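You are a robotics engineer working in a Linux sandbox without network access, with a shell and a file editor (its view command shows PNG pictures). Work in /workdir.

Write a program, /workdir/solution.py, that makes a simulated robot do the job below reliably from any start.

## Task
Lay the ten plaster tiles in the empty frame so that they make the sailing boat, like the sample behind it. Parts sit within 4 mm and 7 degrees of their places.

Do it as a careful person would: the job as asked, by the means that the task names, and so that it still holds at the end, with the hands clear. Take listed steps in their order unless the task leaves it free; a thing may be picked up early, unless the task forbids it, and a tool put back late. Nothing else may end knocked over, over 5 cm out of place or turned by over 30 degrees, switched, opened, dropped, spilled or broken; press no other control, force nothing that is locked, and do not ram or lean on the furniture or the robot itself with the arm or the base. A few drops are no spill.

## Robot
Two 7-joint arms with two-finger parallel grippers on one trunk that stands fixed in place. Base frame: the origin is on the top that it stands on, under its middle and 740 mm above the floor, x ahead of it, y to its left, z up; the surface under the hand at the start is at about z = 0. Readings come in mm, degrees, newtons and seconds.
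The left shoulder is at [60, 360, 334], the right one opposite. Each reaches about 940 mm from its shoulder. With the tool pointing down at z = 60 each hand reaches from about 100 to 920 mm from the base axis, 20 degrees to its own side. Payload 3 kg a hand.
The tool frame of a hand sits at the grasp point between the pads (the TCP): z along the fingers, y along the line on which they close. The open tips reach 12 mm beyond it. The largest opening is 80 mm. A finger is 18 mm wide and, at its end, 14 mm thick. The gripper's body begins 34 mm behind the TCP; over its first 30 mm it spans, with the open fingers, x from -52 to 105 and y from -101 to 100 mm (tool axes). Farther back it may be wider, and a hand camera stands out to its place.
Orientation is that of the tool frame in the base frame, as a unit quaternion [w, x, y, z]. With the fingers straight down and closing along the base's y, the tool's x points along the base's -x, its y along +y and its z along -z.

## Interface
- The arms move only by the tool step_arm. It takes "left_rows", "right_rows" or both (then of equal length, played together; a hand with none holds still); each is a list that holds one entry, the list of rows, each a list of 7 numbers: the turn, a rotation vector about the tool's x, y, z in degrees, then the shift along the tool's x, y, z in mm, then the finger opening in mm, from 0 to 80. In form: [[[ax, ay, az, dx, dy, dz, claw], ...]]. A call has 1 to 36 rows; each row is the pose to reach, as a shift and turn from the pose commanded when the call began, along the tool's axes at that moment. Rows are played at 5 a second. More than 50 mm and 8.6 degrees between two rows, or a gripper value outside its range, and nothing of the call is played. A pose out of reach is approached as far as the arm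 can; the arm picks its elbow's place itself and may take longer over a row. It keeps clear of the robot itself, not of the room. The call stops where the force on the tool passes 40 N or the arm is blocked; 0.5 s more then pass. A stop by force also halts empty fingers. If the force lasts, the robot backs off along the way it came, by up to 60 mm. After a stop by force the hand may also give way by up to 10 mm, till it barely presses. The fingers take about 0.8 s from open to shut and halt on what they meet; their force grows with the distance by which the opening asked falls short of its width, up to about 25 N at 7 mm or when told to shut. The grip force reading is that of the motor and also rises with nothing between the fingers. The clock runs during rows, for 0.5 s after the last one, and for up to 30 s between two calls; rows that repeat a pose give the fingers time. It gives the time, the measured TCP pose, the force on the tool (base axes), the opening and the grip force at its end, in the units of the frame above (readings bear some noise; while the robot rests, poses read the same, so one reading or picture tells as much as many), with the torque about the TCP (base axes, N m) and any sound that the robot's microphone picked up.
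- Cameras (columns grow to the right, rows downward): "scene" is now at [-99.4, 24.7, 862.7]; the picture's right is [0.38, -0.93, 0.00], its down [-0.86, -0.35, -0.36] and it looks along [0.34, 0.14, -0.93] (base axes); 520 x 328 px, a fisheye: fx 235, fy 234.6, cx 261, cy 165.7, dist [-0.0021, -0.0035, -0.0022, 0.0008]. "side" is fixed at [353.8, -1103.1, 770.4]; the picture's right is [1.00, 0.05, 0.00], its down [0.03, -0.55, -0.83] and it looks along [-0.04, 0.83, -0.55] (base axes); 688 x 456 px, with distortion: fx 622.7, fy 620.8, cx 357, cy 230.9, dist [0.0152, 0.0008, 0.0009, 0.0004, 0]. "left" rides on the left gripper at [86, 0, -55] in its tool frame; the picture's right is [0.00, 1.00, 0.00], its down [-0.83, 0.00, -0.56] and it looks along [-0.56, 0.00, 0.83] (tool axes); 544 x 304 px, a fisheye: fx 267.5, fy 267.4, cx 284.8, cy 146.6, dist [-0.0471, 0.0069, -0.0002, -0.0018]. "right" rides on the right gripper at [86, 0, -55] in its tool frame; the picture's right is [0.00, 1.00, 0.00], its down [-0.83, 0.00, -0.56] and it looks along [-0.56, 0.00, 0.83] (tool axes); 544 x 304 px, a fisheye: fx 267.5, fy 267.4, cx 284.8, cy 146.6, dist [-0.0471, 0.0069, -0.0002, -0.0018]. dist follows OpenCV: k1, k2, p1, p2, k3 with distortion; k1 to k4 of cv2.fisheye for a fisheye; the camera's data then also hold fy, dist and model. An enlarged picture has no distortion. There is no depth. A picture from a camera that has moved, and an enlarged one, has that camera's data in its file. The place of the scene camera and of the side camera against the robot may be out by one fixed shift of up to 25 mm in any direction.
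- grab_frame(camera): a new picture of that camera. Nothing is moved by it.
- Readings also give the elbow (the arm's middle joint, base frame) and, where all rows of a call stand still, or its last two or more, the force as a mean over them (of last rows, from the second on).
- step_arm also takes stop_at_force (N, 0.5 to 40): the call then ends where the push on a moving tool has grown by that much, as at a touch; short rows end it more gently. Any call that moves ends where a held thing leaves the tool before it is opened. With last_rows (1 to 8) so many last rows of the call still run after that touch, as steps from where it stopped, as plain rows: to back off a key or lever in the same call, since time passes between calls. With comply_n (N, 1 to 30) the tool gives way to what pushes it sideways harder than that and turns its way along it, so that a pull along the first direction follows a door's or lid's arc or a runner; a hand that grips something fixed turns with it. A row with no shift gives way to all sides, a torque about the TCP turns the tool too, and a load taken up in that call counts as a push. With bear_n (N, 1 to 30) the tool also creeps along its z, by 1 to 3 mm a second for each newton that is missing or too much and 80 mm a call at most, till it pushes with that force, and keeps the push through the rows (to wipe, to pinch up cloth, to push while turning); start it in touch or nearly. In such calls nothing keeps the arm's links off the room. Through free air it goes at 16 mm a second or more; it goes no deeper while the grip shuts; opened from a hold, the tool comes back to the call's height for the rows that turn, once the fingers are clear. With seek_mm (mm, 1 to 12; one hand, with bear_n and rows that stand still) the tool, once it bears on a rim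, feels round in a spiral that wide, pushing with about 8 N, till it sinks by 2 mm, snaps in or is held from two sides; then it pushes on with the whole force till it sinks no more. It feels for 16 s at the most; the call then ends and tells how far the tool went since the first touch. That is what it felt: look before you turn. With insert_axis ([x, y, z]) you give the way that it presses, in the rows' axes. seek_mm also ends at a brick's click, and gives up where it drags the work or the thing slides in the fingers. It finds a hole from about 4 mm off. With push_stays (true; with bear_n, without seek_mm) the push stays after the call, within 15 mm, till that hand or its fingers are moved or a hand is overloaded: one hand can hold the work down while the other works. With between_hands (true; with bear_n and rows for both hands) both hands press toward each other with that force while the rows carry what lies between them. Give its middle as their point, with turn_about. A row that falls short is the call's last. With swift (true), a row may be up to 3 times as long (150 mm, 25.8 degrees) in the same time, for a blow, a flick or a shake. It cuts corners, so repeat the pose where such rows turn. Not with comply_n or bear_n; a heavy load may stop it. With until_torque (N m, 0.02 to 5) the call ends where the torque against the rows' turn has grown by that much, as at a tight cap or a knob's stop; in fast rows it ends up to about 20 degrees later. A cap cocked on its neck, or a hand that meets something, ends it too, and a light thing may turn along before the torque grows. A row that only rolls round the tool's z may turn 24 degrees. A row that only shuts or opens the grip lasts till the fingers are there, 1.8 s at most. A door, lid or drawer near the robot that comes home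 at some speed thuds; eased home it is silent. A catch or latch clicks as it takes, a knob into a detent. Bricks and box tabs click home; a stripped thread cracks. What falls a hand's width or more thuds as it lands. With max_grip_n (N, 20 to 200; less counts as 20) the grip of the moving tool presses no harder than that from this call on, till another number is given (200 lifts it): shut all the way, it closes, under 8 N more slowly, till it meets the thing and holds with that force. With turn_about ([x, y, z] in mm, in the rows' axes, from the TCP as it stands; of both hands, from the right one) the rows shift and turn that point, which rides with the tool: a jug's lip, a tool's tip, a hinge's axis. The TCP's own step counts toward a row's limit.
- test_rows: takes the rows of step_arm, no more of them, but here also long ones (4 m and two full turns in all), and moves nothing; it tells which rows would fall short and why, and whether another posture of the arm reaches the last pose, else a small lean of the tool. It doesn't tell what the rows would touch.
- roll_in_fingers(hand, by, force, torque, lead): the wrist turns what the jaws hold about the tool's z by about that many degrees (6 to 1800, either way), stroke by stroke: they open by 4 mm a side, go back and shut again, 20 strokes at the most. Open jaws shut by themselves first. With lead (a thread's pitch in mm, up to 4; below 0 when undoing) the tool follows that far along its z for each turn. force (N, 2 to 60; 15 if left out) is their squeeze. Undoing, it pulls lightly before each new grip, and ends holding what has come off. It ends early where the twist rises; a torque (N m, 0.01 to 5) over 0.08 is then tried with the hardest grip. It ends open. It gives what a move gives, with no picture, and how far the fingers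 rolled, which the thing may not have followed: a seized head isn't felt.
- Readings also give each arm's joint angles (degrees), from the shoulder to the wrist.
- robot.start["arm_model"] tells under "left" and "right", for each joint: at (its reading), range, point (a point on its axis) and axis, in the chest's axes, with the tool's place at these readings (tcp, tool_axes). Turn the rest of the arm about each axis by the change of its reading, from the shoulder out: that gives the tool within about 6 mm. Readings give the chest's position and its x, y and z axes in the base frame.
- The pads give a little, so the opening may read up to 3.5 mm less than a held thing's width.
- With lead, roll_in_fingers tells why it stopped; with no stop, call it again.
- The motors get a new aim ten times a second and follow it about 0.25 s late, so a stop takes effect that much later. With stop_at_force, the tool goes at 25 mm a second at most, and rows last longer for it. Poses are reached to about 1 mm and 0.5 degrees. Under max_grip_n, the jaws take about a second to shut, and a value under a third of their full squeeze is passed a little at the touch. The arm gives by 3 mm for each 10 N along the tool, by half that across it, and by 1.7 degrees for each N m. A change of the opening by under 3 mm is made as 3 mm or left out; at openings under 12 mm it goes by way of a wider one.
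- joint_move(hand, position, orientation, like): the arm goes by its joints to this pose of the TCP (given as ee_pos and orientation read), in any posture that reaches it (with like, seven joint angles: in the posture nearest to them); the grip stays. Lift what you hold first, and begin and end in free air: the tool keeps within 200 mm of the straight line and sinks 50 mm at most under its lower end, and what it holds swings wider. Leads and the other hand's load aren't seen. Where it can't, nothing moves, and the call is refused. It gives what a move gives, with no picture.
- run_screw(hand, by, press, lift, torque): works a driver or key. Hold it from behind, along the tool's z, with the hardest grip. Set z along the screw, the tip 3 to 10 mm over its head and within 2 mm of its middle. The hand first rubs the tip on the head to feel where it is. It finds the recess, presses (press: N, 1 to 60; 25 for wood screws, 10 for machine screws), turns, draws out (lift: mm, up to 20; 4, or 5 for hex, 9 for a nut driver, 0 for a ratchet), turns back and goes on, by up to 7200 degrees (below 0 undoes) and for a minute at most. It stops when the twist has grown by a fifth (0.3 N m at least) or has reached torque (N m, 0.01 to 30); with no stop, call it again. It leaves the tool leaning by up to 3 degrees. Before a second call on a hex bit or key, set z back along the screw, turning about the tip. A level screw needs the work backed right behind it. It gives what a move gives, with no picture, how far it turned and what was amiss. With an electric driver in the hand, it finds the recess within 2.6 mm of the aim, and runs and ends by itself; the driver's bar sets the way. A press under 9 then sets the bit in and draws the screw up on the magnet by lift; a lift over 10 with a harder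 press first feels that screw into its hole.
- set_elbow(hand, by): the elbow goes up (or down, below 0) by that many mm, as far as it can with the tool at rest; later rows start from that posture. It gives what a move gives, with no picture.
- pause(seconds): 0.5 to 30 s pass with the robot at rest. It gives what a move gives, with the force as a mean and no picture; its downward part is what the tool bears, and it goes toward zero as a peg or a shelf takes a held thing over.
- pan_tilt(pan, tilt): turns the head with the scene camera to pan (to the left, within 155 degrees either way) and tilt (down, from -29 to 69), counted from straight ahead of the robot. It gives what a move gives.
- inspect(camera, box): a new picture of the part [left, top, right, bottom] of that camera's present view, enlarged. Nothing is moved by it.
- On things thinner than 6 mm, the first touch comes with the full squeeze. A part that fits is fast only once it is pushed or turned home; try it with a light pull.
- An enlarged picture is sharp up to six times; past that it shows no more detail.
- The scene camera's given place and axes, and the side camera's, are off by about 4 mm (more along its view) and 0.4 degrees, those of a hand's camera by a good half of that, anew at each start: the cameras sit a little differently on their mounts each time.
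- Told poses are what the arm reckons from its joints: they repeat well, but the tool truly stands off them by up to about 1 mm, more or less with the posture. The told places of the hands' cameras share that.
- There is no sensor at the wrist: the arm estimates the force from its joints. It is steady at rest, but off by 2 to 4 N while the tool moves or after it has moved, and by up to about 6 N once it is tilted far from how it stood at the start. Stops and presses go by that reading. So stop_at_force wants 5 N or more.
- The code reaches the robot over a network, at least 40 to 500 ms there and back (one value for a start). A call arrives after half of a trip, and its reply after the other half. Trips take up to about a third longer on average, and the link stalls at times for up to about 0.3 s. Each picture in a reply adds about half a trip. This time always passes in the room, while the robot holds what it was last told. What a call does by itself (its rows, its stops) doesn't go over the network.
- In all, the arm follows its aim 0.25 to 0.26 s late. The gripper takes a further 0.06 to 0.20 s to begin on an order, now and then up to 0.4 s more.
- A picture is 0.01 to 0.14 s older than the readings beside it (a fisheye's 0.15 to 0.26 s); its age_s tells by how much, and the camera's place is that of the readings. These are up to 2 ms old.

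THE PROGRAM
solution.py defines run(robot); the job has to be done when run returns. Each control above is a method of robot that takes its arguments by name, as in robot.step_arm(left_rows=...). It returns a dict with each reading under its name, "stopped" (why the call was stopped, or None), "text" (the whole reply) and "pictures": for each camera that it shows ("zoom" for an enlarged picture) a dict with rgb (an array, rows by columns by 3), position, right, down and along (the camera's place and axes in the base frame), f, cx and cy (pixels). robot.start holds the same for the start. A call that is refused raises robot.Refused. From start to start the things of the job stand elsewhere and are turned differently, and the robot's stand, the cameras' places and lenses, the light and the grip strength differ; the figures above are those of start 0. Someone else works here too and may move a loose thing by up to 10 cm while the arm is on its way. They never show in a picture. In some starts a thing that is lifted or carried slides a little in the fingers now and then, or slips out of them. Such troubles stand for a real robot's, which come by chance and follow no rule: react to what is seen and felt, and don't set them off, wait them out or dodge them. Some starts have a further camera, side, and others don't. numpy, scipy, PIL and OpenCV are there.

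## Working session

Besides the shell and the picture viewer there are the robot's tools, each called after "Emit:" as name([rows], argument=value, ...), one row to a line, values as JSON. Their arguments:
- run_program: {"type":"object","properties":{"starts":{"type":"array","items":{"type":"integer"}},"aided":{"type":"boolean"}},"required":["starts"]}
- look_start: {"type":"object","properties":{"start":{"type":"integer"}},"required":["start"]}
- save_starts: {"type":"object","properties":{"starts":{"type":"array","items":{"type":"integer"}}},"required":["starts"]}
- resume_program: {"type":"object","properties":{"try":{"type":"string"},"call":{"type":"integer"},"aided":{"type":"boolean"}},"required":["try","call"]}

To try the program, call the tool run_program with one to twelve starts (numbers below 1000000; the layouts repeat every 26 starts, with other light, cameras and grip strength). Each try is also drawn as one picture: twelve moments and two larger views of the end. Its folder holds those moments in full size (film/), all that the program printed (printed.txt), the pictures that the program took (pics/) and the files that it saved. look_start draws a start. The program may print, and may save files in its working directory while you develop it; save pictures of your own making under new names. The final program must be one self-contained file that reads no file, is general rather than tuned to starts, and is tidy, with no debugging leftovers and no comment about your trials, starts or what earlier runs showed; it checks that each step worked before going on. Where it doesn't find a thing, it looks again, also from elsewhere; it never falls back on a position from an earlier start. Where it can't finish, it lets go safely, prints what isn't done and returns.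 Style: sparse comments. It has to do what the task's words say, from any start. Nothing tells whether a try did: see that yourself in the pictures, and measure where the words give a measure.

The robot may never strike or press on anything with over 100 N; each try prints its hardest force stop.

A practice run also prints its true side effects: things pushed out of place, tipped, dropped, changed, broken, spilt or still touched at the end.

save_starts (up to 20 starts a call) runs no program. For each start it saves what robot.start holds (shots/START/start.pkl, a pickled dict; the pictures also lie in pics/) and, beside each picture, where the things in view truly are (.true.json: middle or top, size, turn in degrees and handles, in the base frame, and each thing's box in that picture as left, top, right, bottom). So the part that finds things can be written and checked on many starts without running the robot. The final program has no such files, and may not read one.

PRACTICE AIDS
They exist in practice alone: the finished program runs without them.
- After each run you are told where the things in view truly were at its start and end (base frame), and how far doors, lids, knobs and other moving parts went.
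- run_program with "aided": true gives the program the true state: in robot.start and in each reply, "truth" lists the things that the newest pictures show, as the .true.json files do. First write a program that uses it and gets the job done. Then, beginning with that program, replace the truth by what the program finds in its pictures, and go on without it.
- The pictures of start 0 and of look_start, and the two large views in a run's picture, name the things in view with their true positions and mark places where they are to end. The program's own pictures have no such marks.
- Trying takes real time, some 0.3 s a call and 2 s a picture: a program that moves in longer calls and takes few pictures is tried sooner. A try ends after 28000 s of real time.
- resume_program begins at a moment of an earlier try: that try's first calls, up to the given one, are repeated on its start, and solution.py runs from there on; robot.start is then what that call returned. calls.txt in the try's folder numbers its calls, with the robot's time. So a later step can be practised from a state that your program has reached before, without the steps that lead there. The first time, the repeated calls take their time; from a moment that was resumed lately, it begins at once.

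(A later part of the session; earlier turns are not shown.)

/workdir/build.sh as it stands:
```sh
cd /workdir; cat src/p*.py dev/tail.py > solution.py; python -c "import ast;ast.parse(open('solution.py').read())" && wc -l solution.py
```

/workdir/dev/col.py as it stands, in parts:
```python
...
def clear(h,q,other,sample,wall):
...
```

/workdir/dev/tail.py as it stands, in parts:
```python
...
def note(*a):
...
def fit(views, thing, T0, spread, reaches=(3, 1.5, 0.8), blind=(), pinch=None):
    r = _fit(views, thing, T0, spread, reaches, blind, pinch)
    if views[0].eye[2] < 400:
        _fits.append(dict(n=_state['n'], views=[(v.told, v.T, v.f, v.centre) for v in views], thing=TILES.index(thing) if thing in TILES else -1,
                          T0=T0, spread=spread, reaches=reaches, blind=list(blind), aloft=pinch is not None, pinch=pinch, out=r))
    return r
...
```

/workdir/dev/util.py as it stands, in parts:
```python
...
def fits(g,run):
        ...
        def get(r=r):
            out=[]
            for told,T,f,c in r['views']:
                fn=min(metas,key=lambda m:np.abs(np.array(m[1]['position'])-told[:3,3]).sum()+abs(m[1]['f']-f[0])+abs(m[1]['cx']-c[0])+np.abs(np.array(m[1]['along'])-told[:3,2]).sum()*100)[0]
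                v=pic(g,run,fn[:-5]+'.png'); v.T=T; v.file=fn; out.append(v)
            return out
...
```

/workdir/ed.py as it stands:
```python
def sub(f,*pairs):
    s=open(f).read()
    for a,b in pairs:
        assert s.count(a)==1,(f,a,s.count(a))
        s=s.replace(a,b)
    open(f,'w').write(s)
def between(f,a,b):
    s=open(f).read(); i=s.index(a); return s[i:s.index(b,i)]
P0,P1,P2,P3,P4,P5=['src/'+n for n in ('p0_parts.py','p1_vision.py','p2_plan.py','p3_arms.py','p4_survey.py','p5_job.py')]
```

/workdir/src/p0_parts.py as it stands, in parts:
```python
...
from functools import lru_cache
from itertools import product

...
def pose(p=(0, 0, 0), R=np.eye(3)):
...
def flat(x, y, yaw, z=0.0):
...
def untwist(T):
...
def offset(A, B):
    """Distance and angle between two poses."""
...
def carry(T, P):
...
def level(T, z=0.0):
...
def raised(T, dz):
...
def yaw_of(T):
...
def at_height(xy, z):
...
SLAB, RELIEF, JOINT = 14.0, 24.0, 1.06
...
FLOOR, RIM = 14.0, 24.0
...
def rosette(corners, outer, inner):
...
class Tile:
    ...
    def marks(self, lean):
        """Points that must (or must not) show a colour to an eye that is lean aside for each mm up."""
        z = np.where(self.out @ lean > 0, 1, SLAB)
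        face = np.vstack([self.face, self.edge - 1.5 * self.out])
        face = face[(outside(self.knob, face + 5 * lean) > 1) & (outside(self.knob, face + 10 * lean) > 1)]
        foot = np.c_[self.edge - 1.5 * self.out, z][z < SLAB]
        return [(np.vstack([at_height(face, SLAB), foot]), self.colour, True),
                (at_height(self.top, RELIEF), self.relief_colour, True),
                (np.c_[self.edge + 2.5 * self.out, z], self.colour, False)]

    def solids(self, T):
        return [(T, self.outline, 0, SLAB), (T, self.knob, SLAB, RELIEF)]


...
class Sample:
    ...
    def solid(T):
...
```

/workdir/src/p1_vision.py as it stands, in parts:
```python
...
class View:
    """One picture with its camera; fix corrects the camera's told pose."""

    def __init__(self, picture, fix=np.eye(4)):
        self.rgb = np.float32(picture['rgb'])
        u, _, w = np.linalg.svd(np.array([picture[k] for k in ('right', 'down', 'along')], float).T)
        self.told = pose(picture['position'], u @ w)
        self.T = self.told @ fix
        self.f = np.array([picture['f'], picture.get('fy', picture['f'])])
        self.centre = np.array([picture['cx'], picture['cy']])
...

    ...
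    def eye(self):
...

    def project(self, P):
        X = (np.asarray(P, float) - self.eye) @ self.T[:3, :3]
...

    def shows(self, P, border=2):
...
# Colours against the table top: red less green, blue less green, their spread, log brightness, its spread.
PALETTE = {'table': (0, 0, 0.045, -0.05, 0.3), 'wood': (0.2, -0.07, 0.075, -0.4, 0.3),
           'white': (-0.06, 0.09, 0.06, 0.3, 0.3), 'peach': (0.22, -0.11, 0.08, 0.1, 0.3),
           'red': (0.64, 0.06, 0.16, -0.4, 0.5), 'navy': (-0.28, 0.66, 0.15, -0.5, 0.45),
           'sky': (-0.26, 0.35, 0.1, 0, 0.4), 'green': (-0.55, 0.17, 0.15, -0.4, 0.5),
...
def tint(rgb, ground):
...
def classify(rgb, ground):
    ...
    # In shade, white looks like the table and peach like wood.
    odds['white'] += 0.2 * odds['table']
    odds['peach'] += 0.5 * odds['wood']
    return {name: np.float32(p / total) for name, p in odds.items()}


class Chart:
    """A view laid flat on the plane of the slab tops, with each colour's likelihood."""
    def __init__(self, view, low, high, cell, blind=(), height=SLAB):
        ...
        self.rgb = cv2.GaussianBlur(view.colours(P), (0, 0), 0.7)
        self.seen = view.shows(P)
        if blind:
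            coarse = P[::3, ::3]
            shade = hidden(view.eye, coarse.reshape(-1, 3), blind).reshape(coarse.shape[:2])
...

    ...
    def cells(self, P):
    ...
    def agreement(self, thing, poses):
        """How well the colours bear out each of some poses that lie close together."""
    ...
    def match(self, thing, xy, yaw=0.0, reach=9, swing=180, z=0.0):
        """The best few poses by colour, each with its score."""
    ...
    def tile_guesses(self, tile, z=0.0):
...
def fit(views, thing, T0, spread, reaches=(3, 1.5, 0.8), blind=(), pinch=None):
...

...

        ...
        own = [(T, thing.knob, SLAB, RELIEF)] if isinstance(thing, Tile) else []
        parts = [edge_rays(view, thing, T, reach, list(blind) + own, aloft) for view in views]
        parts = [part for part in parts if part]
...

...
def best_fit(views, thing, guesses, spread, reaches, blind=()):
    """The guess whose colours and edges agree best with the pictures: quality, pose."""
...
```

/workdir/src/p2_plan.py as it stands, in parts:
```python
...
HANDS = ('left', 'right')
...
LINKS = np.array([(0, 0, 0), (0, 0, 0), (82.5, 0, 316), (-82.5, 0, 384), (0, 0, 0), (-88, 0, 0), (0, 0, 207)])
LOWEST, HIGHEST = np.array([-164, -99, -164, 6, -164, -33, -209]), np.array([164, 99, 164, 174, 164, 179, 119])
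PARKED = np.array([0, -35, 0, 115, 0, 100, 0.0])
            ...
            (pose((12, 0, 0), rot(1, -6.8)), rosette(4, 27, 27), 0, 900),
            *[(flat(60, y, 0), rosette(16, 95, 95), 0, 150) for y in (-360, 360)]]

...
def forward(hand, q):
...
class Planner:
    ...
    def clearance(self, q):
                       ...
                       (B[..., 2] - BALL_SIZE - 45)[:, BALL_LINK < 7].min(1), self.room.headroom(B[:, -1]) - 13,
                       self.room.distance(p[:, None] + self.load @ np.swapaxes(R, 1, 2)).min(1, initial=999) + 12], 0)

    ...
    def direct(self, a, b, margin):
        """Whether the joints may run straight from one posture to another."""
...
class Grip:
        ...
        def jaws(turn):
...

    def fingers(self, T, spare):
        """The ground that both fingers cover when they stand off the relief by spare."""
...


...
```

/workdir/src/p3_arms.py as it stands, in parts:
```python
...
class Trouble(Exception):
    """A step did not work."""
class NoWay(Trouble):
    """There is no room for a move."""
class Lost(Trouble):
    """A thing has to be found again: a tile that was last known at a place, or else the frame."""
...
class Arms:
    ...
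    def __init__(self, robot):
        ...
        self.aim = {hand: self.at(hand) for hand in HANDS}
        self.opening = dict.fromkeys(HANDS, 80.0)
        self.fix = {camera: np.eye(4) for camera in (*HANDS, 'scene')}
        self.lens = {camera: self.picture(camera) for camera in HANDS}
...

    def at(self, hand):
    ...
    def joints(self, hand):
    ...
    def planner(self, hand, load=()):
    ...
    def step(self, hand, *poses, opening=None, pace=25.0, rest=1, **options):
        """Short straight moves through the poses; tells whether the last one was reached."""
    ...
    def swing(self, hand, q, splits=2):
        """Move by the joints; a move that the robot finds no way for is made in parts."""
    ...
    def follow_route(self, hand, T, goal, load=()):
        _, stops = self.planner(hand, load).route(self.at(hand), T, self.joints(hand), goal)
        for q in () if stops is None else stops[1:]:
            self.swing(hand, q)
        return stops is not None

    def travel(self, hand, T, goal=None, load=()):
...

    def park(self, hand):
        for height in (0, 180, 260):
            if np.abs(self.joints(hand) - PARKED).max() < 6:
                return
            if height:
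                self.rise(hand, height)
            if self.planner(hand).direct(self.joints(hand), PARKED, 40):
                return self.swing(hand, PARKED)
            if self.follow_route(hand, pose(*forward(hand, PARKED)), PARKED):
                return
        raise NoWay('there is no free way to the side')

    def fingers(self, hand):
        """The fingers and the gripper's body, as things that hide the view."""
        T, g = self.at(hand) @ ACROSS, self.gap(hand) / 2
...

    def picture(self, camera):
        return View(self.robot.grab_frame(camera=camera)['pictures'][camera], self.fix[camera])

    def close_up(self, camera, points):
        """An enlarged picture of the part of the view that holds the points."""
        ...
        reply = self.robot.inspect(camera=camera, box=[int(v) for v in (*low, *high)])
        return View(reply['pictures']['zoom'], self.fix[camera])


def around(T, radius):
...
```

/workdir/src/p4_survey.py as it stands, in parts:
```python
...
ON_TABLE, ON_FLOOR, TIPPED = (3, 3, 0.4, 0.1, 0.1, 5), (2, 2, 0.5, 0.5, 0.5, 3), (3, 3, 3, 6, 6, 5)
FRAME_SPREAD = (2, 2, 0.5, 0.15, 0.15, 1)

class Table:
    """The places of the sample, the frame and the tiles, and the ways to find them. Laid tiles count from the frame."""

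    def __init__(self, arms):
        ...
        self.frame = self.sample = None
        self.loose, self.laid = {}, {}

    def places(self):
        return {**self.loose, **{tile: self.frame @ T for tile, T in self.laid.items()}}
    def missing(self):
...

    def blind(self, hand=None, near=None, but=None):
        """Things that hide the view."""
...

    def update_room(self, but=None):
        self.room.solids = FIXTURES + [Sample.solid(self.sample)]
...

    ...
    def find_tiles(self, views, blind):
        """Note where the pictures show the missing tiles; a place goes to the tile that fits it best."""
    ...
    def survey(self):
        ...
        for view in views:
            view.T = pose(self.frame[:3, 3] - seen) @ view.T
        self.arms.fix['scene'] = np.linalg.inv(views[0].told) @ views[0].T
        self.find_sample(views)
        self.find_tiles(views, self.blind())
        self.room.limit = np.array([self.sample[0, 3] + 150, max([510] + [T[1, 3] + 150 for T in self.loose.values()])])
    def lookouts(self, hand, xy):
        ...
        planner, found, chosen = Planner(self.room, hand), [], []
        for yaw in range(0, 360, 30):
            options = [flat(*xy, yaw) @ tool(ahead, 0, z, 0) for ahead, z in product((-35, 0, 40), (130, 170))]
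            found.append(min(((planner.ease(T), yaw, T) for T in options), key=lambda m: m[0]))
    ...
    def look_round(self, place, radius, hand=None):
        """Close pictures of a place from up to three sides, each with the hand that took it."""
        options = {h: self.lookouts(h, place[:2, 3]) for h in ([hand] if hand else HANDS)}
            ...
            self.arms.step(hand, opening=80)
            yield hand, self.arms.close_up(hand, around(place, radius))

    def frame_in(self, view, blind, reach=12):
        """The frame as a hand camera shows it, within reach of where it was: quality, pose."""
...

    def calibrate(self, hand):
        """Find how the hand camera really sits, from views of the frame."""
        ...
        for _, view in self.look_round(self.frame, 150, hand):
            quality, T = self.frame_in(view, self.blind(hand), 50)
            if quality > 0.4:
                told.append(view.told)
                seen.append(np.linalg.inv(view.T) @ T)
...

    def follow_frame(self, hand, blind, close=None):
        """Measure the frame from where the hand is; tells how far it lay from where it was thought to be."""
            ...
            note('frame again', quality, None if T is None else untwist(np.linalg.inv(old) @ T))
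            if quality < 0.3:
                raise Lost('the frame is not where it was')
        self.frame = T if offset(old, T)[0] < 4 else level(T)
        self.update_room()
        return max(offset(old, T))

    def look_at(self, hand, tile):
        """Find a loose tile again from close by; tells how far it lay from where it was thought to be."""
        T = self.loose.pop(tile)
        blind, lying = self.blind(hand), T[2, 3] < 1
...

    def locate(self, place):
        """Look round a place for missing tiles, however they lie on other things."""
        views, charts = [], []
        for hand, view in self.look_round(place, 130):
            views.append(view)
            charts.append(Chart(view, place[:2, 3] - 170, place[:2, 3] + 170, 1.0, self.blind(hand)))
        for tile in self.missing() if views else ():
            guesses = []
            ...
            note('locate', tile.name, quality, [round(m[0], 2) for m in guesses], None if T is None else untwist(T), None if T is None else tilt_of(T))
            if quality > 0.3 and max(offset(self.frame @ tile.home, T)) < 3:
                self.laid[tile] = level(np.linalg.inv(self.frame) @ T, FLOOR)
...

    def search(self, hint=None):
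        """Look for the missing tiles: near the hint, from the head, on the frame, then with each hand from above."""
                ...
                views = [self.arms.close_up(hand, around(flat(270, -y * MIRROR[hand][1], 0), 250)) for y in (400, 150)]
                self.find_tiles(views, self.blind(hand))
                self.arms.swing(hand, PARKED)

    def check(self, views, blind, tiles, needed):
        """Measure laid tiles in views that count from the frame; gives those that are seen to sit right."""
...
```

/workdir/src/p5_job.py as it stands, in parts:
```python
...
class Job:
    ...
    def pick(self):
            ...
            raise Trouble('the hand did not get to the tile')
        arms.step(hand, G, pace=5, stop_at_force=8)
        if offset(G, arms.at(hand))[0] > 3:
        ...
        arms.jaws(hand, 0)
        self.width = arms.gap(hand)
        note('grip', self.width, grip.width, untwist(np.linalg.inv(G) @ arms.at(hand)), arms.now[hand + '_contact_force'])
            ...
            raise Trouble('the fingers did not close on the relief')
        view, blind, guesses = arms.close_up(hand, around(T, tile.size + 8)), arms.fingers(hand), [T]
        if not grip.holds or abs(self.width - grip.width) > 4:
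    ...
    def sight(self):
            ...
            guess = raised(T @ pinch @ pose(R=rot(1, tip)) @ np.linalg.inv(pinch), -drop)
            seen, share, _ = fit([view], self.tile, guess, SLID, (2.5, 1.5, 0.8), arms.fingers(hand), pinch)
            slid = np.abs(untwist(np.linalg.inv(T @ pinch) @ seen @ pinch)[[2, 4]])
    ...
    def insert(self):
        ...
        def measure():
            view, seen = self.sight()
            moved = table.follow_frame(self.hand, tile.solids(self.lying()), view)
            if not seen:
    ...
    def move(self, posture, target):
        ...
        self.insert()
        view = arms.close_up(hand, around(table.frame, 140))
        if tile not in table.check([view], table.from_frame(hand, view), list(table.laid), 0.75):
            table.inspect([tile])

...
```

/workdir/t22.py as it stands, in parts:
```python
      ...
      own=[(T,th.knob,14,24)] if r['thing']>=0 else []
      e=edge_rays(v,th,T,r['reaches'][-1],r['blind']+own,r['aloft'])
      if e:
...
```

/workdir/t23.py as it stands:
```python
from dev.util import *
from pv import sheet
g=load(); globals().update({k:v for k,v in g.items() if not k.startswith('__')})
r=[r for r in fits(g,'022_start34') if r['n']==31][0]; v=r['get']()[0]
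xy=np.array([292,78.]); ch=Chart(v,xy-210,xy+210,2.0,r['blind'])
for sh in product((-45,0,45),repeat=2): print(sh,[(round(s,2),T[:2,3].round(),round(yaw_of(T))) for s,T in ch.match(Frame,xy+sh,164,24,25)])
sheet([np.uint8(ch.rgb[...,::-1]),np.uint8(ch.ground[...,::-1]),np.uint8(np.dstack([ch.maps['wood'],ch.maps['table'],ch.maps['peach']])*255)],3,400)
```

View /workdir/v.png

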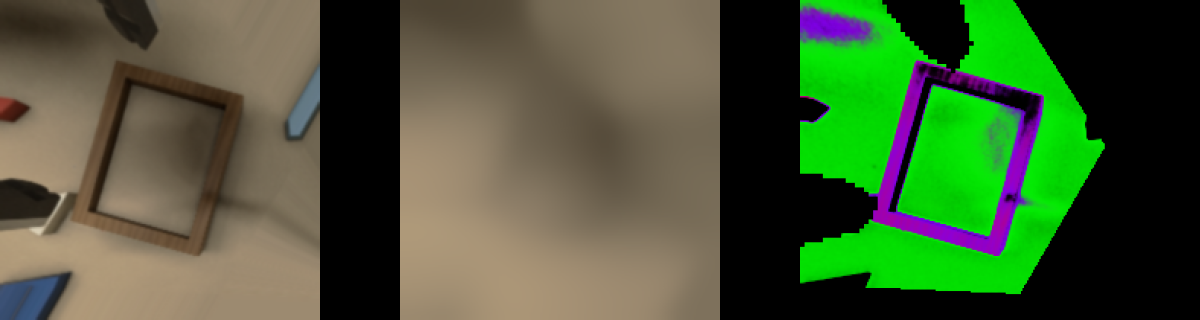

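```bash
cd /workdir; python - <<'E'
import glob,re,numpy as np
np.set_printoptions(precision=2,suppress=True,linewidth=200)
for f in sorted(glob.glob('runs/022*/log.txt')):
    L=open(f).read()
    a=np.array([[float(x) for x in m] for m in re.findall(r'\] frame ([\d.]+) ([\d.]+)',L)])
    if len(a): print(f[5:17],len(a),'share',np.percentile(a[:,0],[0,5,25,50]),'col',np.percentile(a[:,1],[0,5,50]))
E
cat >> t23.py <<'E'
u,vv,l=tint(ch.rgb,ch.ground); T=flat(291,76,164.3)
for side in ((92,0),(92,40),(92,-40),(-92,0),(0,72),(0,-72)):
    ij=ch.cells(carry(T,[(*side,28)])); print(side,u[ij],vv[ij],l[ij])
E
python t23.py | tail -6
d=runs/022_start30; grep -E 'TROUBLE|locate|check [23]|plan' $d/log.txt | sed 's/np.float64//g; s/  */ /g' | cut -c1-175 | grep -A28 -m1 -B6 TROUBLE
```

```text
022_start29/ 23 share [0.75 0.76 0.87 0.93] col [0.22 0.22 0.35]
022_start30/ 49 share [0.75 0.78 0.9  0.95] col [0.18 0.21 0.37]
022_start31/ 53 share [0.74 0.8  0.89 0.95] col [0.2  0.27 0.41]
022_start35/ 11 share [0.89 0.9  0.92 0.96] col [0.24 0.27 0.35]
022_start39/ 55 share [0.62 0.74 0.9  0.95] col [0.24 0.27 0.34]
(92, 0) [0.25] [-0.22] [-0.54]
(92, 40) [0.27] [-0.28] [-0.61]
(92, -40) [0.27] [-0.27] [-0.84]
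(-92, 0) [0.13] [-0.11] [-0.39]
(0, 72) [0.05] [-0.04] [-0.19]
(0, -72) [0.16] [-0.11] [-0.5]
[128 p39 194s] plan small-cloud sky tile left 90 -30.0 [ 47.3 38.8 32.64 119.97 22.52 5.34 -70. ] [ 190. -175. 0.]
[148 p42 227s] plan small-cloud sky tile left 180 0.0 [ 67.64 25.32 8.03 126.74 -7.23 28.34 -38. ] [297.89 139.65 13.96]
[172 p50 259s] plan large-cloud sky tile left 0 0.0 [ -21.28 10.18 9.5 153.58 -5.91 16.45 -174. ] [336.86 131.74 13.96]
[195 p58 290s] plan star wave tile right 252 0.0 [ 65.78 53.1 -0.65 75.03 0.66 51.87 -38. ] [295.76 8.33 13.7 ]
[229 p70 339s] check 2 star wave ti 0.84 [-0.51 -0.91 0.65 2.06 1.64 0.08] [-1.31 0.69] [0.29 0.39 0.39 1.52 1.02 0.6 ]
[233 p72 345s] check 3 star wave ti 0.97 [ 0.02 -2.37 -0.65 1.3 0.48 0.2 ] [-0.78 -0.77] [0.73 1.86 1.74 2.12 1.86 1.9 ]
[233 p72 345s] TROUBLE a tile does not sit right
[243 p75 364s] locate star wave tile 0.75 [(0.73), (0.73), (0.73), (0.31)] [294.8 7.71 14.66 4.02 0.31 -76.32] 3.74
[243 p75 364s] plan star wave tile right 72 0.0 [ 57.03 12.7 0.42 148.95 -0.29 18.34 62. ] [296.04 7.41 13.88]
[247 p77 370s] TROUBLE the star wave tile is not where it was
[257 p80 389s] locate star wave tile 0.68 [(0.5), (0.5), (0.5), (0.24)] [293.19 6.76 13.85 -4.65 3.13 -76.06] 5.2
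[257 p80 389s] plan star wave tile right 252 0.0 [ 56.95 12.53 0.58 149.26 -0.4 18.21 -118. ] [296.04 7.41 13.88]
[261 p82 393s] TROUBLE the star wave tile is not where it was
[272 p85 414s] locate star wave tile 0.66 [(0.65), (0.64), (0.64), (0.64)] [294.34 7.35 14.14 0.42 2.64 -75.71] 2.49
[272 p85 414s] plan sun sky tile right 57 0.0 [61.86 40.47 8.07 99.01 -7.97 41.08 14. ] [347.04 28.97 13.85]
[294 p93 442s] plan hull tile left 90 0.0 [ 23.34 30.8 52.52 137.23 -48.89 32.63 -108. ] [280.27 70.13 13.97]
[334 p105 507s] check 2 hull tile 0.81 [-0.45 -2.08 0.5 -1.35 -1.06 -0.12] [-0.65 -0.68] [0.23 0.4 0.32 1.96 0.74 0.25]
[334 p105 507s] plan flower sail tile left 90 0.0 [ 9.3 12.32 9.53 149.93 -6.55 18.03 -36. ] [316.01 53.55 13.91]
[371 p117 563s] check 2 flower sail 0.95 [ 1.44 0.18 1.49 0.31 -0.65 0.11] [-0.16 0.78] [0.26 0.2 0.27 0.66 0.92 0.21]
[371 p117 563s] plan heart sail tile left 312 0.0 [ 68.6 24.87 -6.77 127.44 6.07 27.98 88. ] [308.25 89.16 13.73]
[409 p129 620s] check 2 orange-fish 0.88 [ 0.02 -0.67 -0.03 0.91 -0.13 -0.09] [ 0.28 -0.23] [0.2 0.28 0.27 1.29 0.67 0.16]
[409 p129 620s] check 2 white-fish s 0.8 [-0.04 -0.08 0.17 3.94 1. -0.12] [-0.09 0.75] [0.26 0.24 0.37 1.15 0.59 0.2 ]
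[409 p129 620s] check 2 shell wave t 0.98 [-0.72 0.21 0.11 2.21 -1.54 -0.25] [ 1.12 -0.08] [0.29 0.42 0.39 1.7 1.23 0.8 ]
[409 p129 620s] check 2 star wave ti 1.0 [-0.14 -1.61 -0.16 1.52 1.07 0.36] [ 0.01 -0.69] [0.24 0.38 0.31 1.46 1.17 0.91]
[409 p129 620s] check 2 hull tile 0.83 [-0.48 -2.3 0.55 -1.71 -0.48 0.01] [-0.31 0.47] [0.2 0.33 0.29 1.47 0.31 0.15]
[409 p129 620s] check 2 small-cloud 0.91 [-1.13 -0.1 -0.23 1.11 -0.51 0.28] [-0.21 0.49] [0.18 0.17 0.2 0.7 0.57 0.36]
[409 p129 620s] check 2 large-cloud 0.91 [-1.04 0.47 -0.53 -0.53 0.49 0.34] [-0.42 0.46] [0.16 0.21 0.21 0.68 0.4 0.21]
[409 p129 620s] check 2 sun sky tile 0.93 [ 0.57 0.89 0.39 -1.13 0.37 -0.01] [-0.2 0.41] [0.12 0.14 0.19 0.36 0.41 0.19]
[409 p129 620s] check 2 heart sail t 0.98 [-0.59 -0.66 0.28 0.58 0.26 -0.07] [-0.59 -0.66] [0.18 0.17 0.25 0.74 0.74 0.22]
[409 p129 620s] check 2 flower sail 0.84 [ 1.21 0.3 1.59 0.1 -0.33 0.16] [-0.22 0.12] [0.26 0.2 0.28 0.68 1.01 0.21]
[413 p131 625s] check 3 white-fish s 0.91 [ 0.19 -0.1 0.03 4.62 1.17 -0.39] [0.13 0.73] [0.13 0.17 0.24 0.71 0.45 0.15]
[413 p131 625s] check 3 shell wave t 0.92 [-1.04 0.31 0.1 1.85 -1.94 0.64] [0.8 0.02] [0.4 0.39 0.34 1.65 1.27 0.95]
[413 p131 625s] check 3 flower sail 0.7 [ 1.46 -0.48 0.67 2.01 0.23 -0.02] [ 0.03 -0.66] [0.25 0.22 0.28 0.79 1.05 0.24]
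[413 p131 625s] TROUBLE a tile does not sit right
[423 p134 645s] locate white-fish sea tile 0.59 [(0.54), (0.53), (0.53), (0.53)] [262.4 25.38 14.29 4.68 -1.68 -76.13] 4.61
```

```bash
cd /workdir; d=runs/022_start31; grep -vE ' check 1| frame |found|seats' $d/log.txt | sed 's/np.float64//g; s/  */ /g' | cut -c1-185 | grep -B6 -A1 -m5 TROUBLE | head -48
```

```text
[81 p28 102s] held 0.94 0.52 [-0.32 -0.4 -0.9 -0.06 -0.63 0.26] h0 0.94
[83 p29 104s] down 1.85 [ 0.18 -0.38 1.85 0.06 0.18 -0.01] [0.1, 0.6, 1.3]
[84 p29 105s] seated [ 0.03 -0.34 0.05 0.06 0.18 -0.01] [1.5, 1.1, 1.8]
[89 p31 109s] plan white-fish sea tile left 21 0.0 [53.29 41.76 2.88 96.12 -2.85 42.18 8. ] [323.8 -64.75 14.25]
[95 p32 118s] look white-fish sea tile 0.5 [ -2.33 1.84 -0.02 -0. 0. -177.66]
[96 p33 118s] look white-fish sea tile 0.43 [ -2.14 1.39 -0. 0. 0. -177.78]
[96 p33 118s] TROUBLE the white-fish sea tile is not where it was
[106 p36 131s] locate white-fish sea tile 0.74 [(0.63), (0.63), (0.63), (0.63)] [ 443.2 -198.73 0. 2.58 -2.13 -70.28] 3.14
--
[211 p72 242s] check 2 small-cloud 0.87 [-0.29 -0.27 0.8 -1.66 0.51 0.13] [ 0.51 -0.07] [0.24 0.43 0.38 1.7 1.06 0.35]
[211 p72 242s] plan large-cloud sky tile right 180 0.0 [ 63.93 64.33 -1.39 54.22 1.43 61.47 -24. ] [215.02 4.22 14. ]
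[218 p73 253s] look large-cloud sky tile 0.87 [ 0.88 -1.75 0.32 -0. 0.01 0.15]
[221 p73 258s] grip 19.6 20.6 [-0.63 -0.25 -1.7 0.24 -0.09 -0.13] [0.5, 2.7, 4.0]
[222 p74 258s] gripped 0.66 [ 1.46 0.45 0.08 0. 0.02 -1.91] [0.23 0.23 0.28 0.29 0.3 0.41] 1
[226 p75 264s] held 0.68 0.7 [ 0.59 -1.31 -0.77 -0.17 3.72 -0.35] h0 0.61
[227 p76 264s] TROUBLE the tile is not seen in the fingers
[232 p77 271s] held 0.75 0.52 [ 0.36 -0.32 -0.79 -0.1 1.14 0.04] h0 0.59
--
[263 p84 314s] down 1.75 [-0.19 0.04 1.75 -0.18 0.36 -0. ] [0.6, -0.1, -0.9]
[264 p84 315s] seated [ 0.19 -0.43 1.35 -0.18 0.36 0.11] [1.2, -1.3, 2.1]
[269 p86 319s] plan star wave tile right 250 -30.0 [ 49.79 41.01 28.52 107.56 20.6 35.2 -104. ] [260. 245. 0.]
[273 p86 328s] refused leg right [ 30. -25.4 32. 153.2 38.4 39.7 -63.1] [ 49.79 41.01 28.52 107.56 20.6 35.2 -104. ] [254.5 24.4 278.5 96.01 -18.01] [159.44 275.67 81.49 158.92 -30. ]
[275 p86 330s] refused leg right [ 39.4 8. 30.8 130.1 28.9 37.9 -83.2] [ 49.79 41.01 28.52 107.56 20.6 35.2 -104. ] [216.7 172.4 222.2 131.13 -22.88] [159.44 275.67 81.49 158.92 -30. ]
[277 p86 331s] refused leg right [ 42.3 25.2 32.1 118.8 22.9 36.4 -92.2] [ 49.79 41.01 28.52 107.56 20.6 35.2 -104. ] [190.9 232.4 163. 145.85 -26.77] [159.44 275.67 81.49 158.92 -30. ]
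[278 p86 332s] TROUBLE the arm does not get there
[278 p86 332s] plan star wave tile right 252 -37.0 [ 51.8 41.37 24.9 105.32 32.93 40.88 -116. ] [260. 245. 0.]
--
[311 p95 370s] down 1.56 [-0.17 0.25 1.56 0.21 0.2 0.12] [0.4, 0.3, 2.0]
[312 p95 371s] seated [-0.49 0.2 0.25 0.2 0.31 0.12] [-0.5, 0.5, 1.4]
[317 p97 375s] plan sun sky tile right 123 0.0 [ 73.14 26.66 2.95 123.95 -2.69 29.45 -72. ] [315.6 18.94 14.07]
[320 p98 379s] look sun sky tile 0.69 [-0.69 -1.15 0.1 0.01 -0. 0.45]
[323 p98 383s] STOPPED step_arm stopped in row 1 (right hand): the force on the tool passed its limit at 40 N (the readings are from after the
[323 p98 383s] grip 44.2 27.33 [ 0.05 -0.3 -0.6 0.14 0.08 -0.24] [1.1, 0.4, 1.5]
[323 p98 383s] TROUBLE the fingers did not close on the relief
[325 p98 386s] plan sun sky tile right 57 0.0 [ 72.32 26.52 3.71 124.22 -3.38 29.34 -6. ] [315.6 18.94 14.07]
--
[381 p112 453s] held 0.93 0.7 [ 0.4 -0.57 -0.81 -0.04 3.54 0.46] h0 0.83
[384 p114 455s] held 0.95 0.52 [ 0.13 -0.36 0.24 -0.08 0.49 0.89] h0 0.95
[386 p115 457s] down 1.42 [-0.2 -0.34 1.42 0.04 0.11 0.26] [1.5, 1.3, -0.9]
[387 p115 458s] seated [-0.54 -0.41 0.52 0.04 0.11 0.26] [1.1, 0.4, -0.4]
[403 p121 476s] check 2 hull tile 1.0 [-1.09 -0.91 1.55 0.96 0.96 -0.84] [-1.29 0.29] [0.18 0.96 0.65 4.52 2.88 0.52]
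[408 p123 484s] check 3 hull tile 0.0 [ 0.2 -1.2 0. 0. 0. 0. ] [0. 0.] [3. 3. 3. 6. 6. 5.]
[408 p123 484s] TROUBLE a tile does not sit right
[420 p126 501s] locate hull tile 0.5 [(0.4), (0.4), (0.4), (0.4)] [278.27 -50.12 15.49 -2.33 -0.51 16.16] 2.38
```

```bash
cd /workdir; d=runs/022_start39; grep -vE ' check 1| frame |found|seats' $d/log.txt | sed 's/np.float64//g; s/  */ /g' | cut -c1-170 | grep -B5 -A1 -m5 TROUBLE | head -40; grep -h ' held ' runs/022*/log.txt | awk '{print $5}' | sort -n | awk '{a[NR]=$1} END{print NR,a[1],a[int(NR*.05)],a[int(NR*.1)],a[int(NR*.25)],a[int(NR*.5)]}'
```

```text
[308 p96 389s] held 0.94 0.52 [-0.58 0.15 -1.31 -0.07 -0.9 -0.32] h0 0.94
[310 p97 391s] down 1.14 [-0.05 0.09 1.14 -0.05 -0.07 0.1 ] [4.3, -0.1, -0.1]
[311 p97 392s] seated [-0.34 0.31 -0.06 -0.05 -0.07 0.1 ] [2.2, -1.5, 0.5]
[329 p103 416s] check 2 hull tile 0.73 [-1.16 -3.02 0.46 -4.39 -0.29 0.11] [-1.16 -1.22] [0.4 0.3 0.22 0.85 0.34 0.24]
[334 p105 424s] check 3 hull tile 0.69 [-0.65 -2.87 0.53 -4.02 -0.26 0.11] [-0.65 -1.07] [0.24 0.24 0.16 0.77 0.28 0.22]
[334 p105 424s] TROUBLE a tile does not sit right
[345 p108 443s] locate hull tile 0.37 [(0.26), (0.26), (0.14), (0.27)] [250.75 103.15 15.13 -3.49 2.35 -79.31] 3.88
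--
[360 p113 460s] held 0.79 0.7 [-1.36 0.36 -0.6 -0.07 -3.59 0.98] h0 0.62
[362 p114 463s] down 2.57 [-0.01 -0.18 2.57 -0.26 0.03 -0.06] [0.3, -0.2, 2.6]
[363 p114 464s] seated [-0.07 0.56 1.57 -0.22 0.35 -0.14] [1.0, -0.8, 5.5]
[377 p120 479s] check 2 hull tile 0.75 [ 0.65 -1.31 0.02 -2.6 -0.33 -1. ] [ 0.45 -0.11] [0.27 0.27 0.17 0.83 0.3 0.22]
[383 p122 489s] check 3 hull tile 0.71 [ 1.13 -1.95 0.2 -4.28 -0.79 -0.8 ] [ 0.93 -0.75] [0.23 0.22 0.17 0.74 0.32 0.21]
[383 p122 489s] TROUBLE a tile does not sit right
[394 p125 508s] locate hull tile 0.37 [(0.25), (0.17), (0.25), (0.25)] [252.17 101.4 14.89 -3.13 1.85 -80.25] 3.35
[394 p125 508s] plan hull tile right 180 0.0 [ 66.74 19.4 0.59 137.05 -0.49 23.55 -32. ] [253.6 102.62 13.96]
[398 p126 515s] look hull tile 0.31 [0.1 0.3 0.61 0.3 0.34 0.39]
[401 p126 520s] grip 14.1 15.0 [ 0.07 -0.42 0.12 0.13 0.13 -0.12] [0.0, -0.6, 1.5]
[402 p127 520s] gripped 0.69 [-3.18 0.46 -0.06 0. -0.02 0.4 ] [0.34 0.28 0.28 0.3 0.29 0.5 ] 1
[406 p128 523s] held 0.67 0.7 [ 0.27 0.1 1.37 -0.04 5.73 -1.26] h0 0.66
[407 p129 523s] TROUBLE the tile is not seen in the fingers
[412 p130 528s] held 0.61 0.7 [ 0. -0.09 1.29 -0.37 -14.18 2.48] h0 0.55
--
[490 p156 625s] check 2 flower sail 0.87 [ 1.52 0.25 0.26 2.22 -3.01 -0.28] [-0.08 0.45] [0.28 0.41 0.4 0.88 1.51 0.22]
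[495 p158 633s] check 3 flower sail 0.88 [ 1.39 -0.28 0.76 0.86 -1.95 -0.11] [-0.21 -0.08] [0.22 0.18 0.22 0.61 0.73 0.2 ]
[495 p158 633s] plan heart sail tile right 132 0.0 [ 40.16 4.11 -3.29 163.62 1.11 12.28 -120. ] [282.87 120.22 14.09]
[498 p159 638s] look heart sail tile 0.29 [ 0.67 -0.4 0.15 0. 0.01 0.47]
[499 p160 638s] look heart sail tile 0.22 [ 0.71 -0.7 0.04 0. 0. 0.03]
[499 p160 638s] TROUBLE the heart sail tile is not where it was
[512 p163 659s] locate heart sail tile 0.57 [(0.36), (0.36), (0.36), (0.25)] [ 346.04 -150.35 0.2 -0.01 0.33 23.91] 0.33
107 0.61 0.75 0.8 0.9 0.95
```

```bash
cd /workdir; python t22.py 022_start39:329/4,402,406 022_start30:409/1 | grep -v ' 406 '
```

```text
022_start39 329 4 0.73 [  0.5 -22.2  14.    0.    0.    0. ] -> [ -0.7 -23.4  14.5  -4.4  -0.3   0.1]
022_start39 402 4 0.69 [252.5 101.4  15.5  -2.6   1.9 -79.9] -> [252.6  98.2  15.5  -2.6   2.  -79.5]
022_start30 409 1 0.8 [ 39.6 -49.4  14.    0.    0.   -0.3] -> [ 39.6 -48.7  14.2   3.9   1.   -0.1]
```

View /workdir/v.png

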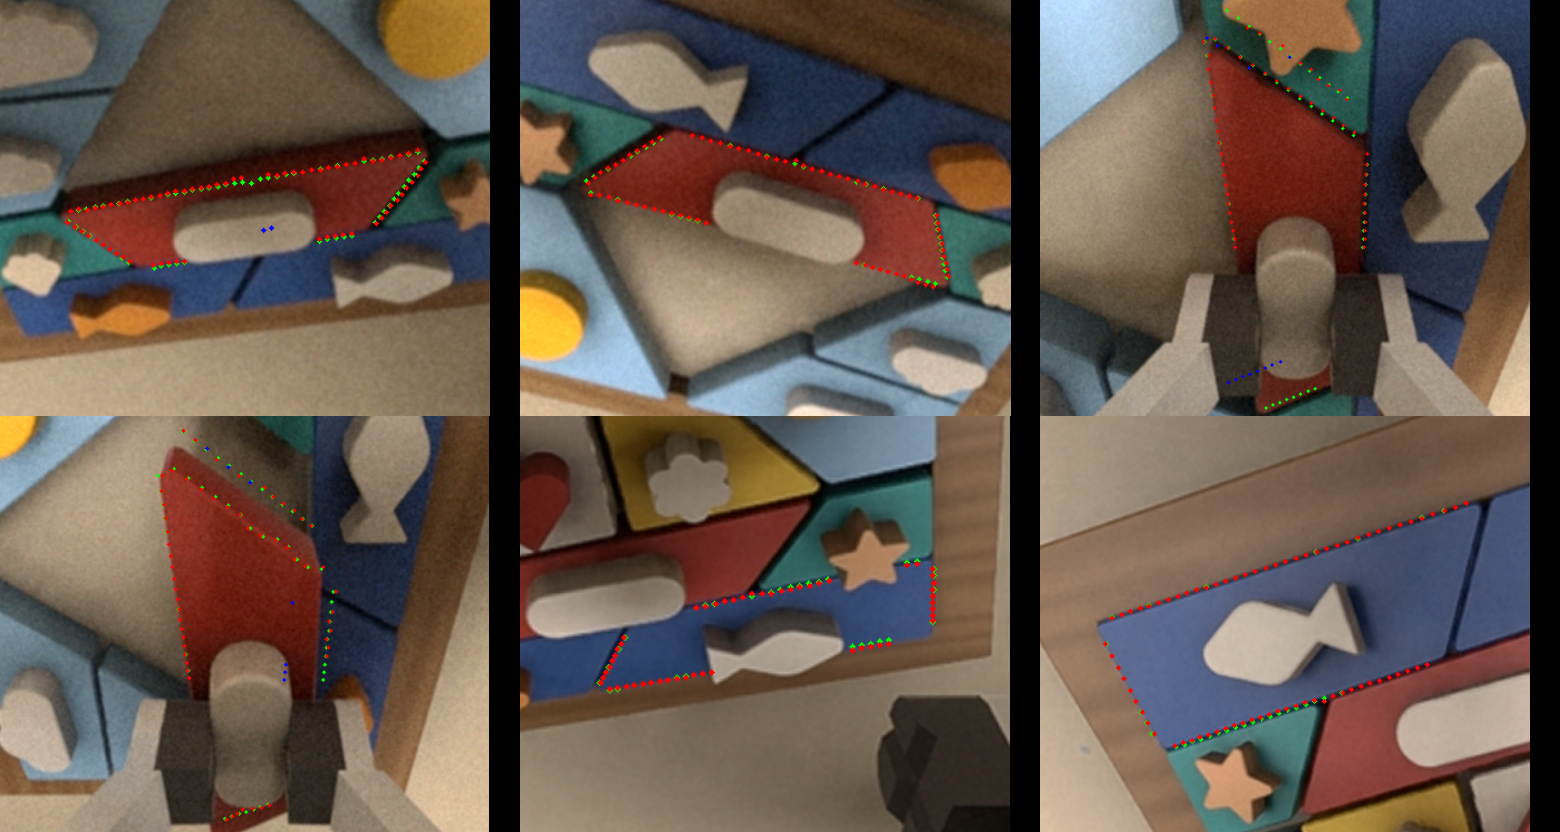

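```bash
cd /workdir; python - <<'E'
from ed import *
sub(P0,("                (at_height(self.top, RELIEF), self.relief_colour, True),","                (at_height(self.top, RELIEF), self.relief_colour.replace('white', 'pale'), True),"),
("    def solids(self, T):\n        return [(T, self.outline",'''    def settled(self, T, z):
        """A measured pose laid level on a ground at height z, or None if it does not lie there."""
        if np.abs(carry(T, at_height(self.outline, SLAB))[:, 2] - SLAB - z).max() < 3.2:
            return level(T @ pose((0, 0, SLAB)), z)

    def solids(self, T):
        return [(T, self.outline'''))
sub(P1,('''    """One picture with its camera; fix corrects the camera's told pose."""

    def __init__(self, picture, fix=np.eye(4)):
        self.rgb = np.float32(picture['rgb'])
''','''    """One picture with its camera; fix corrects the camera's told pose, and blind holds what is in its way."""

    def __init__(self, picture, fix=np.eye(4), blind=()):
        self.rgb, self.blind = np.float32(picture['rgb']), list(blind)
'''),
("    def project(self, P):",'''    def move(self, T):
        self.T, self.blind = T @ self.T, [(T @ at, *shape) for at, *shape in self.blind]

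    def project(self, P):'''),
("'wood': (0.2, -0.07, 0.075, -0.4, 0.3),\n","'wood': (0.2, -0.07, 0.075, -0.4, 0.3),\n           'dark wood': (0.27, -0.22, 0.07, -0.7, 0.3),\n"),
("""    odds['white'] += 0.2 * odds['table']
""","""    odds['wood'] += odds.pop('dark wood')
    odds['pale'] = odds['white'] + 0.5 * odds['table'] + 0.2 * odds['wood']
    odds['white'] += 0.2 * odds['table']
"""),
("""        self.seen = view.shows(P)
        if blind:
""","""        self.seen, blind = view.shows(P), [*blind, *view.blind]
        if blind:
"""),
("reach, list(blind) + own, aloft) for view in views]","reach, [*blind, *own, *view.blind], aloft) for view in views]"))
sub(P2,("LOWEST, HIGHEST = np.array([-164, -99, -164, 6, -164, -33, -209]), np.array([164, 99, 164, 174, 164, 179, 119])",
        "LOWEST, HIGHEST = np.array([-140, -99, -164, 6, -84, -33, -209]), np.array([140, 99, 164, 174, 84, 179, 119])"),
 ("rosette(16, 95, 95)","rosette(16, 98, 98)"),("initial=999) + 12], 0)","initial=999) + 15], 0)"))
sub(P3,("        self.opening = dict.fromkeys(HANDS, 80.0)\n","        self.opening, self.trail = dict.fromkeys(HANDS, 80.0), {hand: [] for hand in HANDS}\n"),
("""        for q in () if stops is None else stops[1:]:
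            self.swing(hand, q)
""","""        for q in () if stops is None else stops[1:]:
            self.trail[hand].append(self.joints(hand))
            self.swing(hand, q)
"""),
(between(P3,"    def park(","    def fingers("),'''    def park(self, hand):
        """Bring an empty hand up to its side; where there is no way from here, first back the way it came."""
        while np.abs(self.joints(hand) - PARKED).max() > 6:
            if self.planner(hand).direct(self.joints(hand), PARKED, 40):
                self.swing(hand, PARKED)
                break
            if self.follow_route(hand, pose(*forward(hand, PARKED)), PARKED):
                break
            if not self.trail[hand]:
                raise NoWay('there is no free way to the side')
            self.swing(hand, self.trail[hand].pop())
        self.trail[hand].clear()

'''),
("""        return View(self.robot.grab_frame(camera=camera)['pictures'][camera], self.fix[camera])
""","""        return self.view(camera, self.robot.grab_frame(camera=camera)['pictures'][camera])
"""),
("    def picture(self, camera):","""    def view(self, camera, picture):
        return View(picture, self.fix[camera], self.fingers(camera) if camera in HANDS else ())

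    def picture(self, camera):"""),
("        return View(reply['pictures']['zoom'], self.fix[camera])","        return self.view(camera, reply['pictures']['zoom'])"))
sub(P4,(between(P4,"    def blind(","    def update_room("),'''    def blind(self, near=None, but=None):
        """The sample and the tiles near a place, as things that hide the view."""
        return [Sample.solid(self.sample)] + [solid for tile, T in self.places().items() for solid in tile.solids(T)
                                              if tile is not but and near is not None and offset(T, near)[0] < 130]

'''),
("        self.loose, self.laid = {}, {}\n","        self.loose, self.laid = {}, {}\n        self.sides = cycle((0, 10, 20, 5, 15, 25, 12))\n"),
("            view.T = pose(self.frame[:3, 3] - seen) @ view.T\n","            view.move(pose(self.frame[:3, 3] - seen))\n"),
("        for yaw in range(0, 360, 30):\n","        for yaw in range(next(self.sides), 360, 30):\n"),
("three sides, each with the hand that took it.","three sides."),
("            yield hand, self.arms.close_up(hand, around(place, radius))\n","            yield hand, self.arms.close_up(hand, around(place, radius))\n"),
(between(P4,"    def frame_in(","    def calibrate("),'''    def frame_in(self, view, blind, reach):
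        """The frame as a hand camera shows it, within reach of where it was: share of edges that agree, pose."""
        xy, steps = self.frame[:2, 3], np.arange(-(reach // 45), reach // 45 + 1) * 45
        chart, search = Chart(view, xy - 160 - reach, xy + 160 + reach, 2.0, blind), (5, 5, 3, 0.6, 0.6, 3)
        guesses = [m for shift in product(steps, steps)
                   for m in chart.match(Frame, xy + shift, yaw_of(self.frame), 24, min(reach / 2, 35))]
        _, T = best_fit([view], Frame, guesses, search, (6, 3, 1.5), blind)
        # A pose that is off by the rim's width fits most edges, too.
        guesses = [] if T is None else [T @ flat(x, y, 0) for x, y in product((0, -16, 16), repeat=2)]
        fits = [fit([view], Frame, level(T), search, (6, 3, 1.5, 0.8), blind) for T in guesses + [self.frame]]
        return max(((share * (chart.agreement(Frame, T[None])[0] > 0.08), T) for T, share, _ in fits), key=lambda m: m[0])

'''),
("""            quality, T = self.frame_in(view, self.blind(hand), 50)
            if quality > 0.4:
""","""            share, T = self.frame_in(view, self.blind(), 50)
            if share > 0.78:
"""),
(between(P4,"    def follow_frame(","    def locate("),'''    def follow_frame(self, hand, close, blind=()):
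        """Measure the frame from where the hand is; tells how far it lay from where it was thought to be."""
        old, wide, blind = self.frame, self.arms.picture(hand), [*blind, *self.blind(self.frame)]
        T, share, doubt = fit([close, wide], Frame, level(old), FRAME_SPREAD, blind=blind)
        note('frame', share, untwist(np.linalg.inv(old) @ T), doubt)
        if share < 0.8:
            _, guess = self.frame_in(wide, blind, 110)
            other, better, _ = fit([close, wide], Frame, level(guess), FRAME_SPREAD, blind=blind)
            note('frame again', share, better, untwist(np.linalg.inv(old) @ other))
            if better > share + 0.05:
                T, share = other, better
        if share < 0.55:
            raise Lost('the frame is not where it was')
        self.frame = T if offset(old, T)[0] < 4 else level(T)
        self.update_room()
        return max(offset(old, T))

    def look_at(self, hand, tile):
        """Find a loose tile again from close by; tells how far it lay from where it was thought to be."""
        T = self.loose.pop(tile)
        blind, lying = self.blind(), T[2, 3] < 1
        for view in (lambda: self.arms.close_up(hand, around(T, tile.size + 40)), lambda: self.arms.picture(hand)):
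            view = view()
            chart = Chart(view, T[:2, 3] - 170, T[:2, 3] + 170, 1.0, blind)
            guesses = [(chart.agreement(tile, T[None])[0], T)]
            if lying:
                guesses += chart.match(tile, T[:2, 3], yaw_of(T), 12, 20) + chart.tile_guesses(tile)
            guesses = [m for m in guesses if all(offset(m[1], other)[0] > 15 for other in self.places().values())]
            quality, seen = best_fit([view], tile, guesses, ON_TABLE if lying else (2, 2, 0.6, 1, 1, 3), (3, 1.5, 0.8), blind)
            note('look', tile.name, quality, None if seen is None else untwist(np.linalg.inv(T) @ seen))
            if quality > (0.18 if seen is not None and max(offset(T, seen)) < 10 else 0.42):
                self.loose[tile] = level(seen) if lying else seen
                return max(offset(T, seen))
        raise Lost(f'the {tile.name} is not where it was', T)

'''),
("        for hand, view in self.look_round(place, 130):","        for _, view in self.look_round(place, 130):"),
("1.0, self.blind(hand)))\n        for tile in self.missing()","1.0, self.blind()))\n        for tile in self.missing()"),
(between(P4,"            if quality > 0.3 and max(offset(self.frame @ tile.home","    def search("),'''            if quality < 0.3:
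                continue
            inside, aside = tile.settled(np.linalg.inv(self.frame) @ T, FLOOR), tile.settled(T, 0)
            if sits_right(tile, inside):
                self.laid[tile] = inside
            else:
                self.loose[tile] = aside if aside is not None else T if inside is None else self.frame @ inside

'''),
("self.find_tiles(views, self.blind(hand))","self.find_tiles(views, self.blind())"),
("class Table:",'''def sits_right(tile, T):
    return T is not None and offset(tile.home, T)[0] < 3.5 and offset(tile.home, T)[1] < 4.5


class Table:'''))
s=open(P4).read()
s=s[:s.index("    def check(self")]+'''    def check(self, views, tiles, needed):
        """Measure laid tiles in views that count from the frame; gives those that are seen to sit right."""
        good = []
        for tile in tiles:
            T = self.laid[tile]
            blind = [other.solids(at)[1] for other, at in self.laid.items() if other is not tile]
            seen, share, doubt = fit(views, tile, T, TIPPED if views[1:] else ON_FLOOR, (2, 1, 0.7), blind)
            note('  check', len(views), tile.name[:12], share, untwist(np.linalg.inv(tile.home) @ seen), np.abs(carry(seen, at_height(tile.outline, SLAB))[:, 2] - 28).max(), doubt)
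            seen = tile.settled(seen, FLOOR)
            if share > needed and doubt[:2].max() < 0.8 and sits_right(tile, seen):
                good.append(tile)
                if share > 0.7 and doubt[:2].max() < 0.45:
                    self.laid[tile] = seen
        return good

    def from_frame(self, hand, view):
        """Measure the frame in a view, and count the view from it."""
        self.follow_frame(hand, view)
        view.blind += self.blind()
        view.move(np.linalg.inv(self.frame))
        return view

    def inspect(self, tiles):
        """Make sure from several sides that these tiles sit right; those that don't count as missing."""
        tiles, views = [tile for tile in tiles if tile in self.laid], []
        for hand, view in self.look_round(self.frame, 140):
            views.append(self.from_frame(hand, view))
            good = self.check(views, tiles, 0.6) if views[1:] else []
            tiles = [tile for tile in tiles if tile not in good]
            if not tiles:
                return
        for tile in tiles:
            del self.laid[tile]
        raise Lost('a tile does not sit right', self.frame)
'''
open(P4,'w').write(s)
sub(P0,("from itertools import product","from itertools import cycle, product"))
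sub(P5,(between(P5,"        arms.step(hand, G, pace=5, stop_at_force=8)","        self.width = arms.gap"),'''        # The fingers come close before the last bit, so that they pass over the slab's edge.
        arms.step(hand, raised(G, 2.5), pace=5, stop_at_force=8)
        if offset(G, arms.at(hand))[0] > 5:
            raise Trouble('the fingers met something')
        arms.step(hand, opening=min(opening, grip.width + 5))
        arms.step(hand, G, pace=1.5, stop_at_force=8)
        arms.jaws(hand, 0)
'''),
("arms.close_up(hand, around(T, tile.size + 8)), arms.fingers(hand), [T]","arms.close_up(hand, around(T, tile.size + 8)), self.table.blind(T, tile), [T]"),
("(2.5, 1.5, 0.8), arms.fingers(hand), pinch)","(2.5, 1.5, 0.8), pinch=pinch)"),
("table.follow_frame(self.hand, tile.solids(self.lying()), view)","table.follow_frame(self.hand, view, tile.solids(self.lying()))"),
("""        view = arms.close_up(hand, around(table.frame, 140))
        if tile not in table.check([view], table.from_frame(hand, view), list(table.laid), 0.75):
""","""        view = table.from_frame(hand, arms.close_up(hand, around(table.frame, 140)))
        if tile not in table.check([view], list(table.laid), 0.75):
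"""))
sub('dev/tail.py',("views=[(v.told, v.T, v.f, v.centre) for v in views]","views=[(v.told, v.T, v.f, v.centre) for v in views], vb=[list(v.blind) for v in views]"))
sub('dev/util.py',("            for told,T,f,c in r['views']:","            for k,(told,T,f,c) in enumerate(r['views']):"),("v.T=T; v.file=fn;","v.T=T; v.file=fn; v.blind=r['vb'][k] if 'vb' in r else [];"))
sub('t22.py',("r['blind']+own,","r['blind']+own+v.blind,"))
E
grep -n "blind(hand\|fingers(" src/*.py | cut -c1-140; sh build.sh
export OMP_NUM_THREADS=1; (python t20.py 0 1 2 3 4 5 6 7 8 9 10 11 12 > o1.txt 2>&1 &) ; timeout 560 python t20.py 13 14 15 16 17 18 19 20 21 22 23 24 25 > o2.txt 2>&1; sleep 20; cat o1.txt o2.txt | grep -E 'left \[[0-9]|NO PLAN|Error' | cut -c1-80; cat o1.txt o2.txt | grep moves | awk '{printf "%s:%s/%s ",$1,$5,$6}'
```

```text
src/p2_plan.py:242:    def fingers(self, T, spare):
src/p3_arms.py:120:    def fingers(self, hand):
src/p3_arms.py:127:        return View(picture, self.fix[camera], self.fingers(camera) if camera in HANDS else ())
src/p5_job.py:39:        fingers, tips = grip.fingers(T, 2.5), T[2, 3] + SLAB
1592 solution.py
0:11/6s 1:11/5s 2:11/5s 3:12/7s 4:12/6s 5:13/7s 6:10/3s 7:13/10s 8:12/6s 9:14/14s 10:11/5s 11:13/8s 12:10/3s 13:13/13s 14:11/6s 15:12/7s 16:11/5s 17:11/6s 18:12/8s 19:13/9s 20:13/9s 21:11/5s 22:12/7s 23:10/3s 24:11/6s 25:10/3s 
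```

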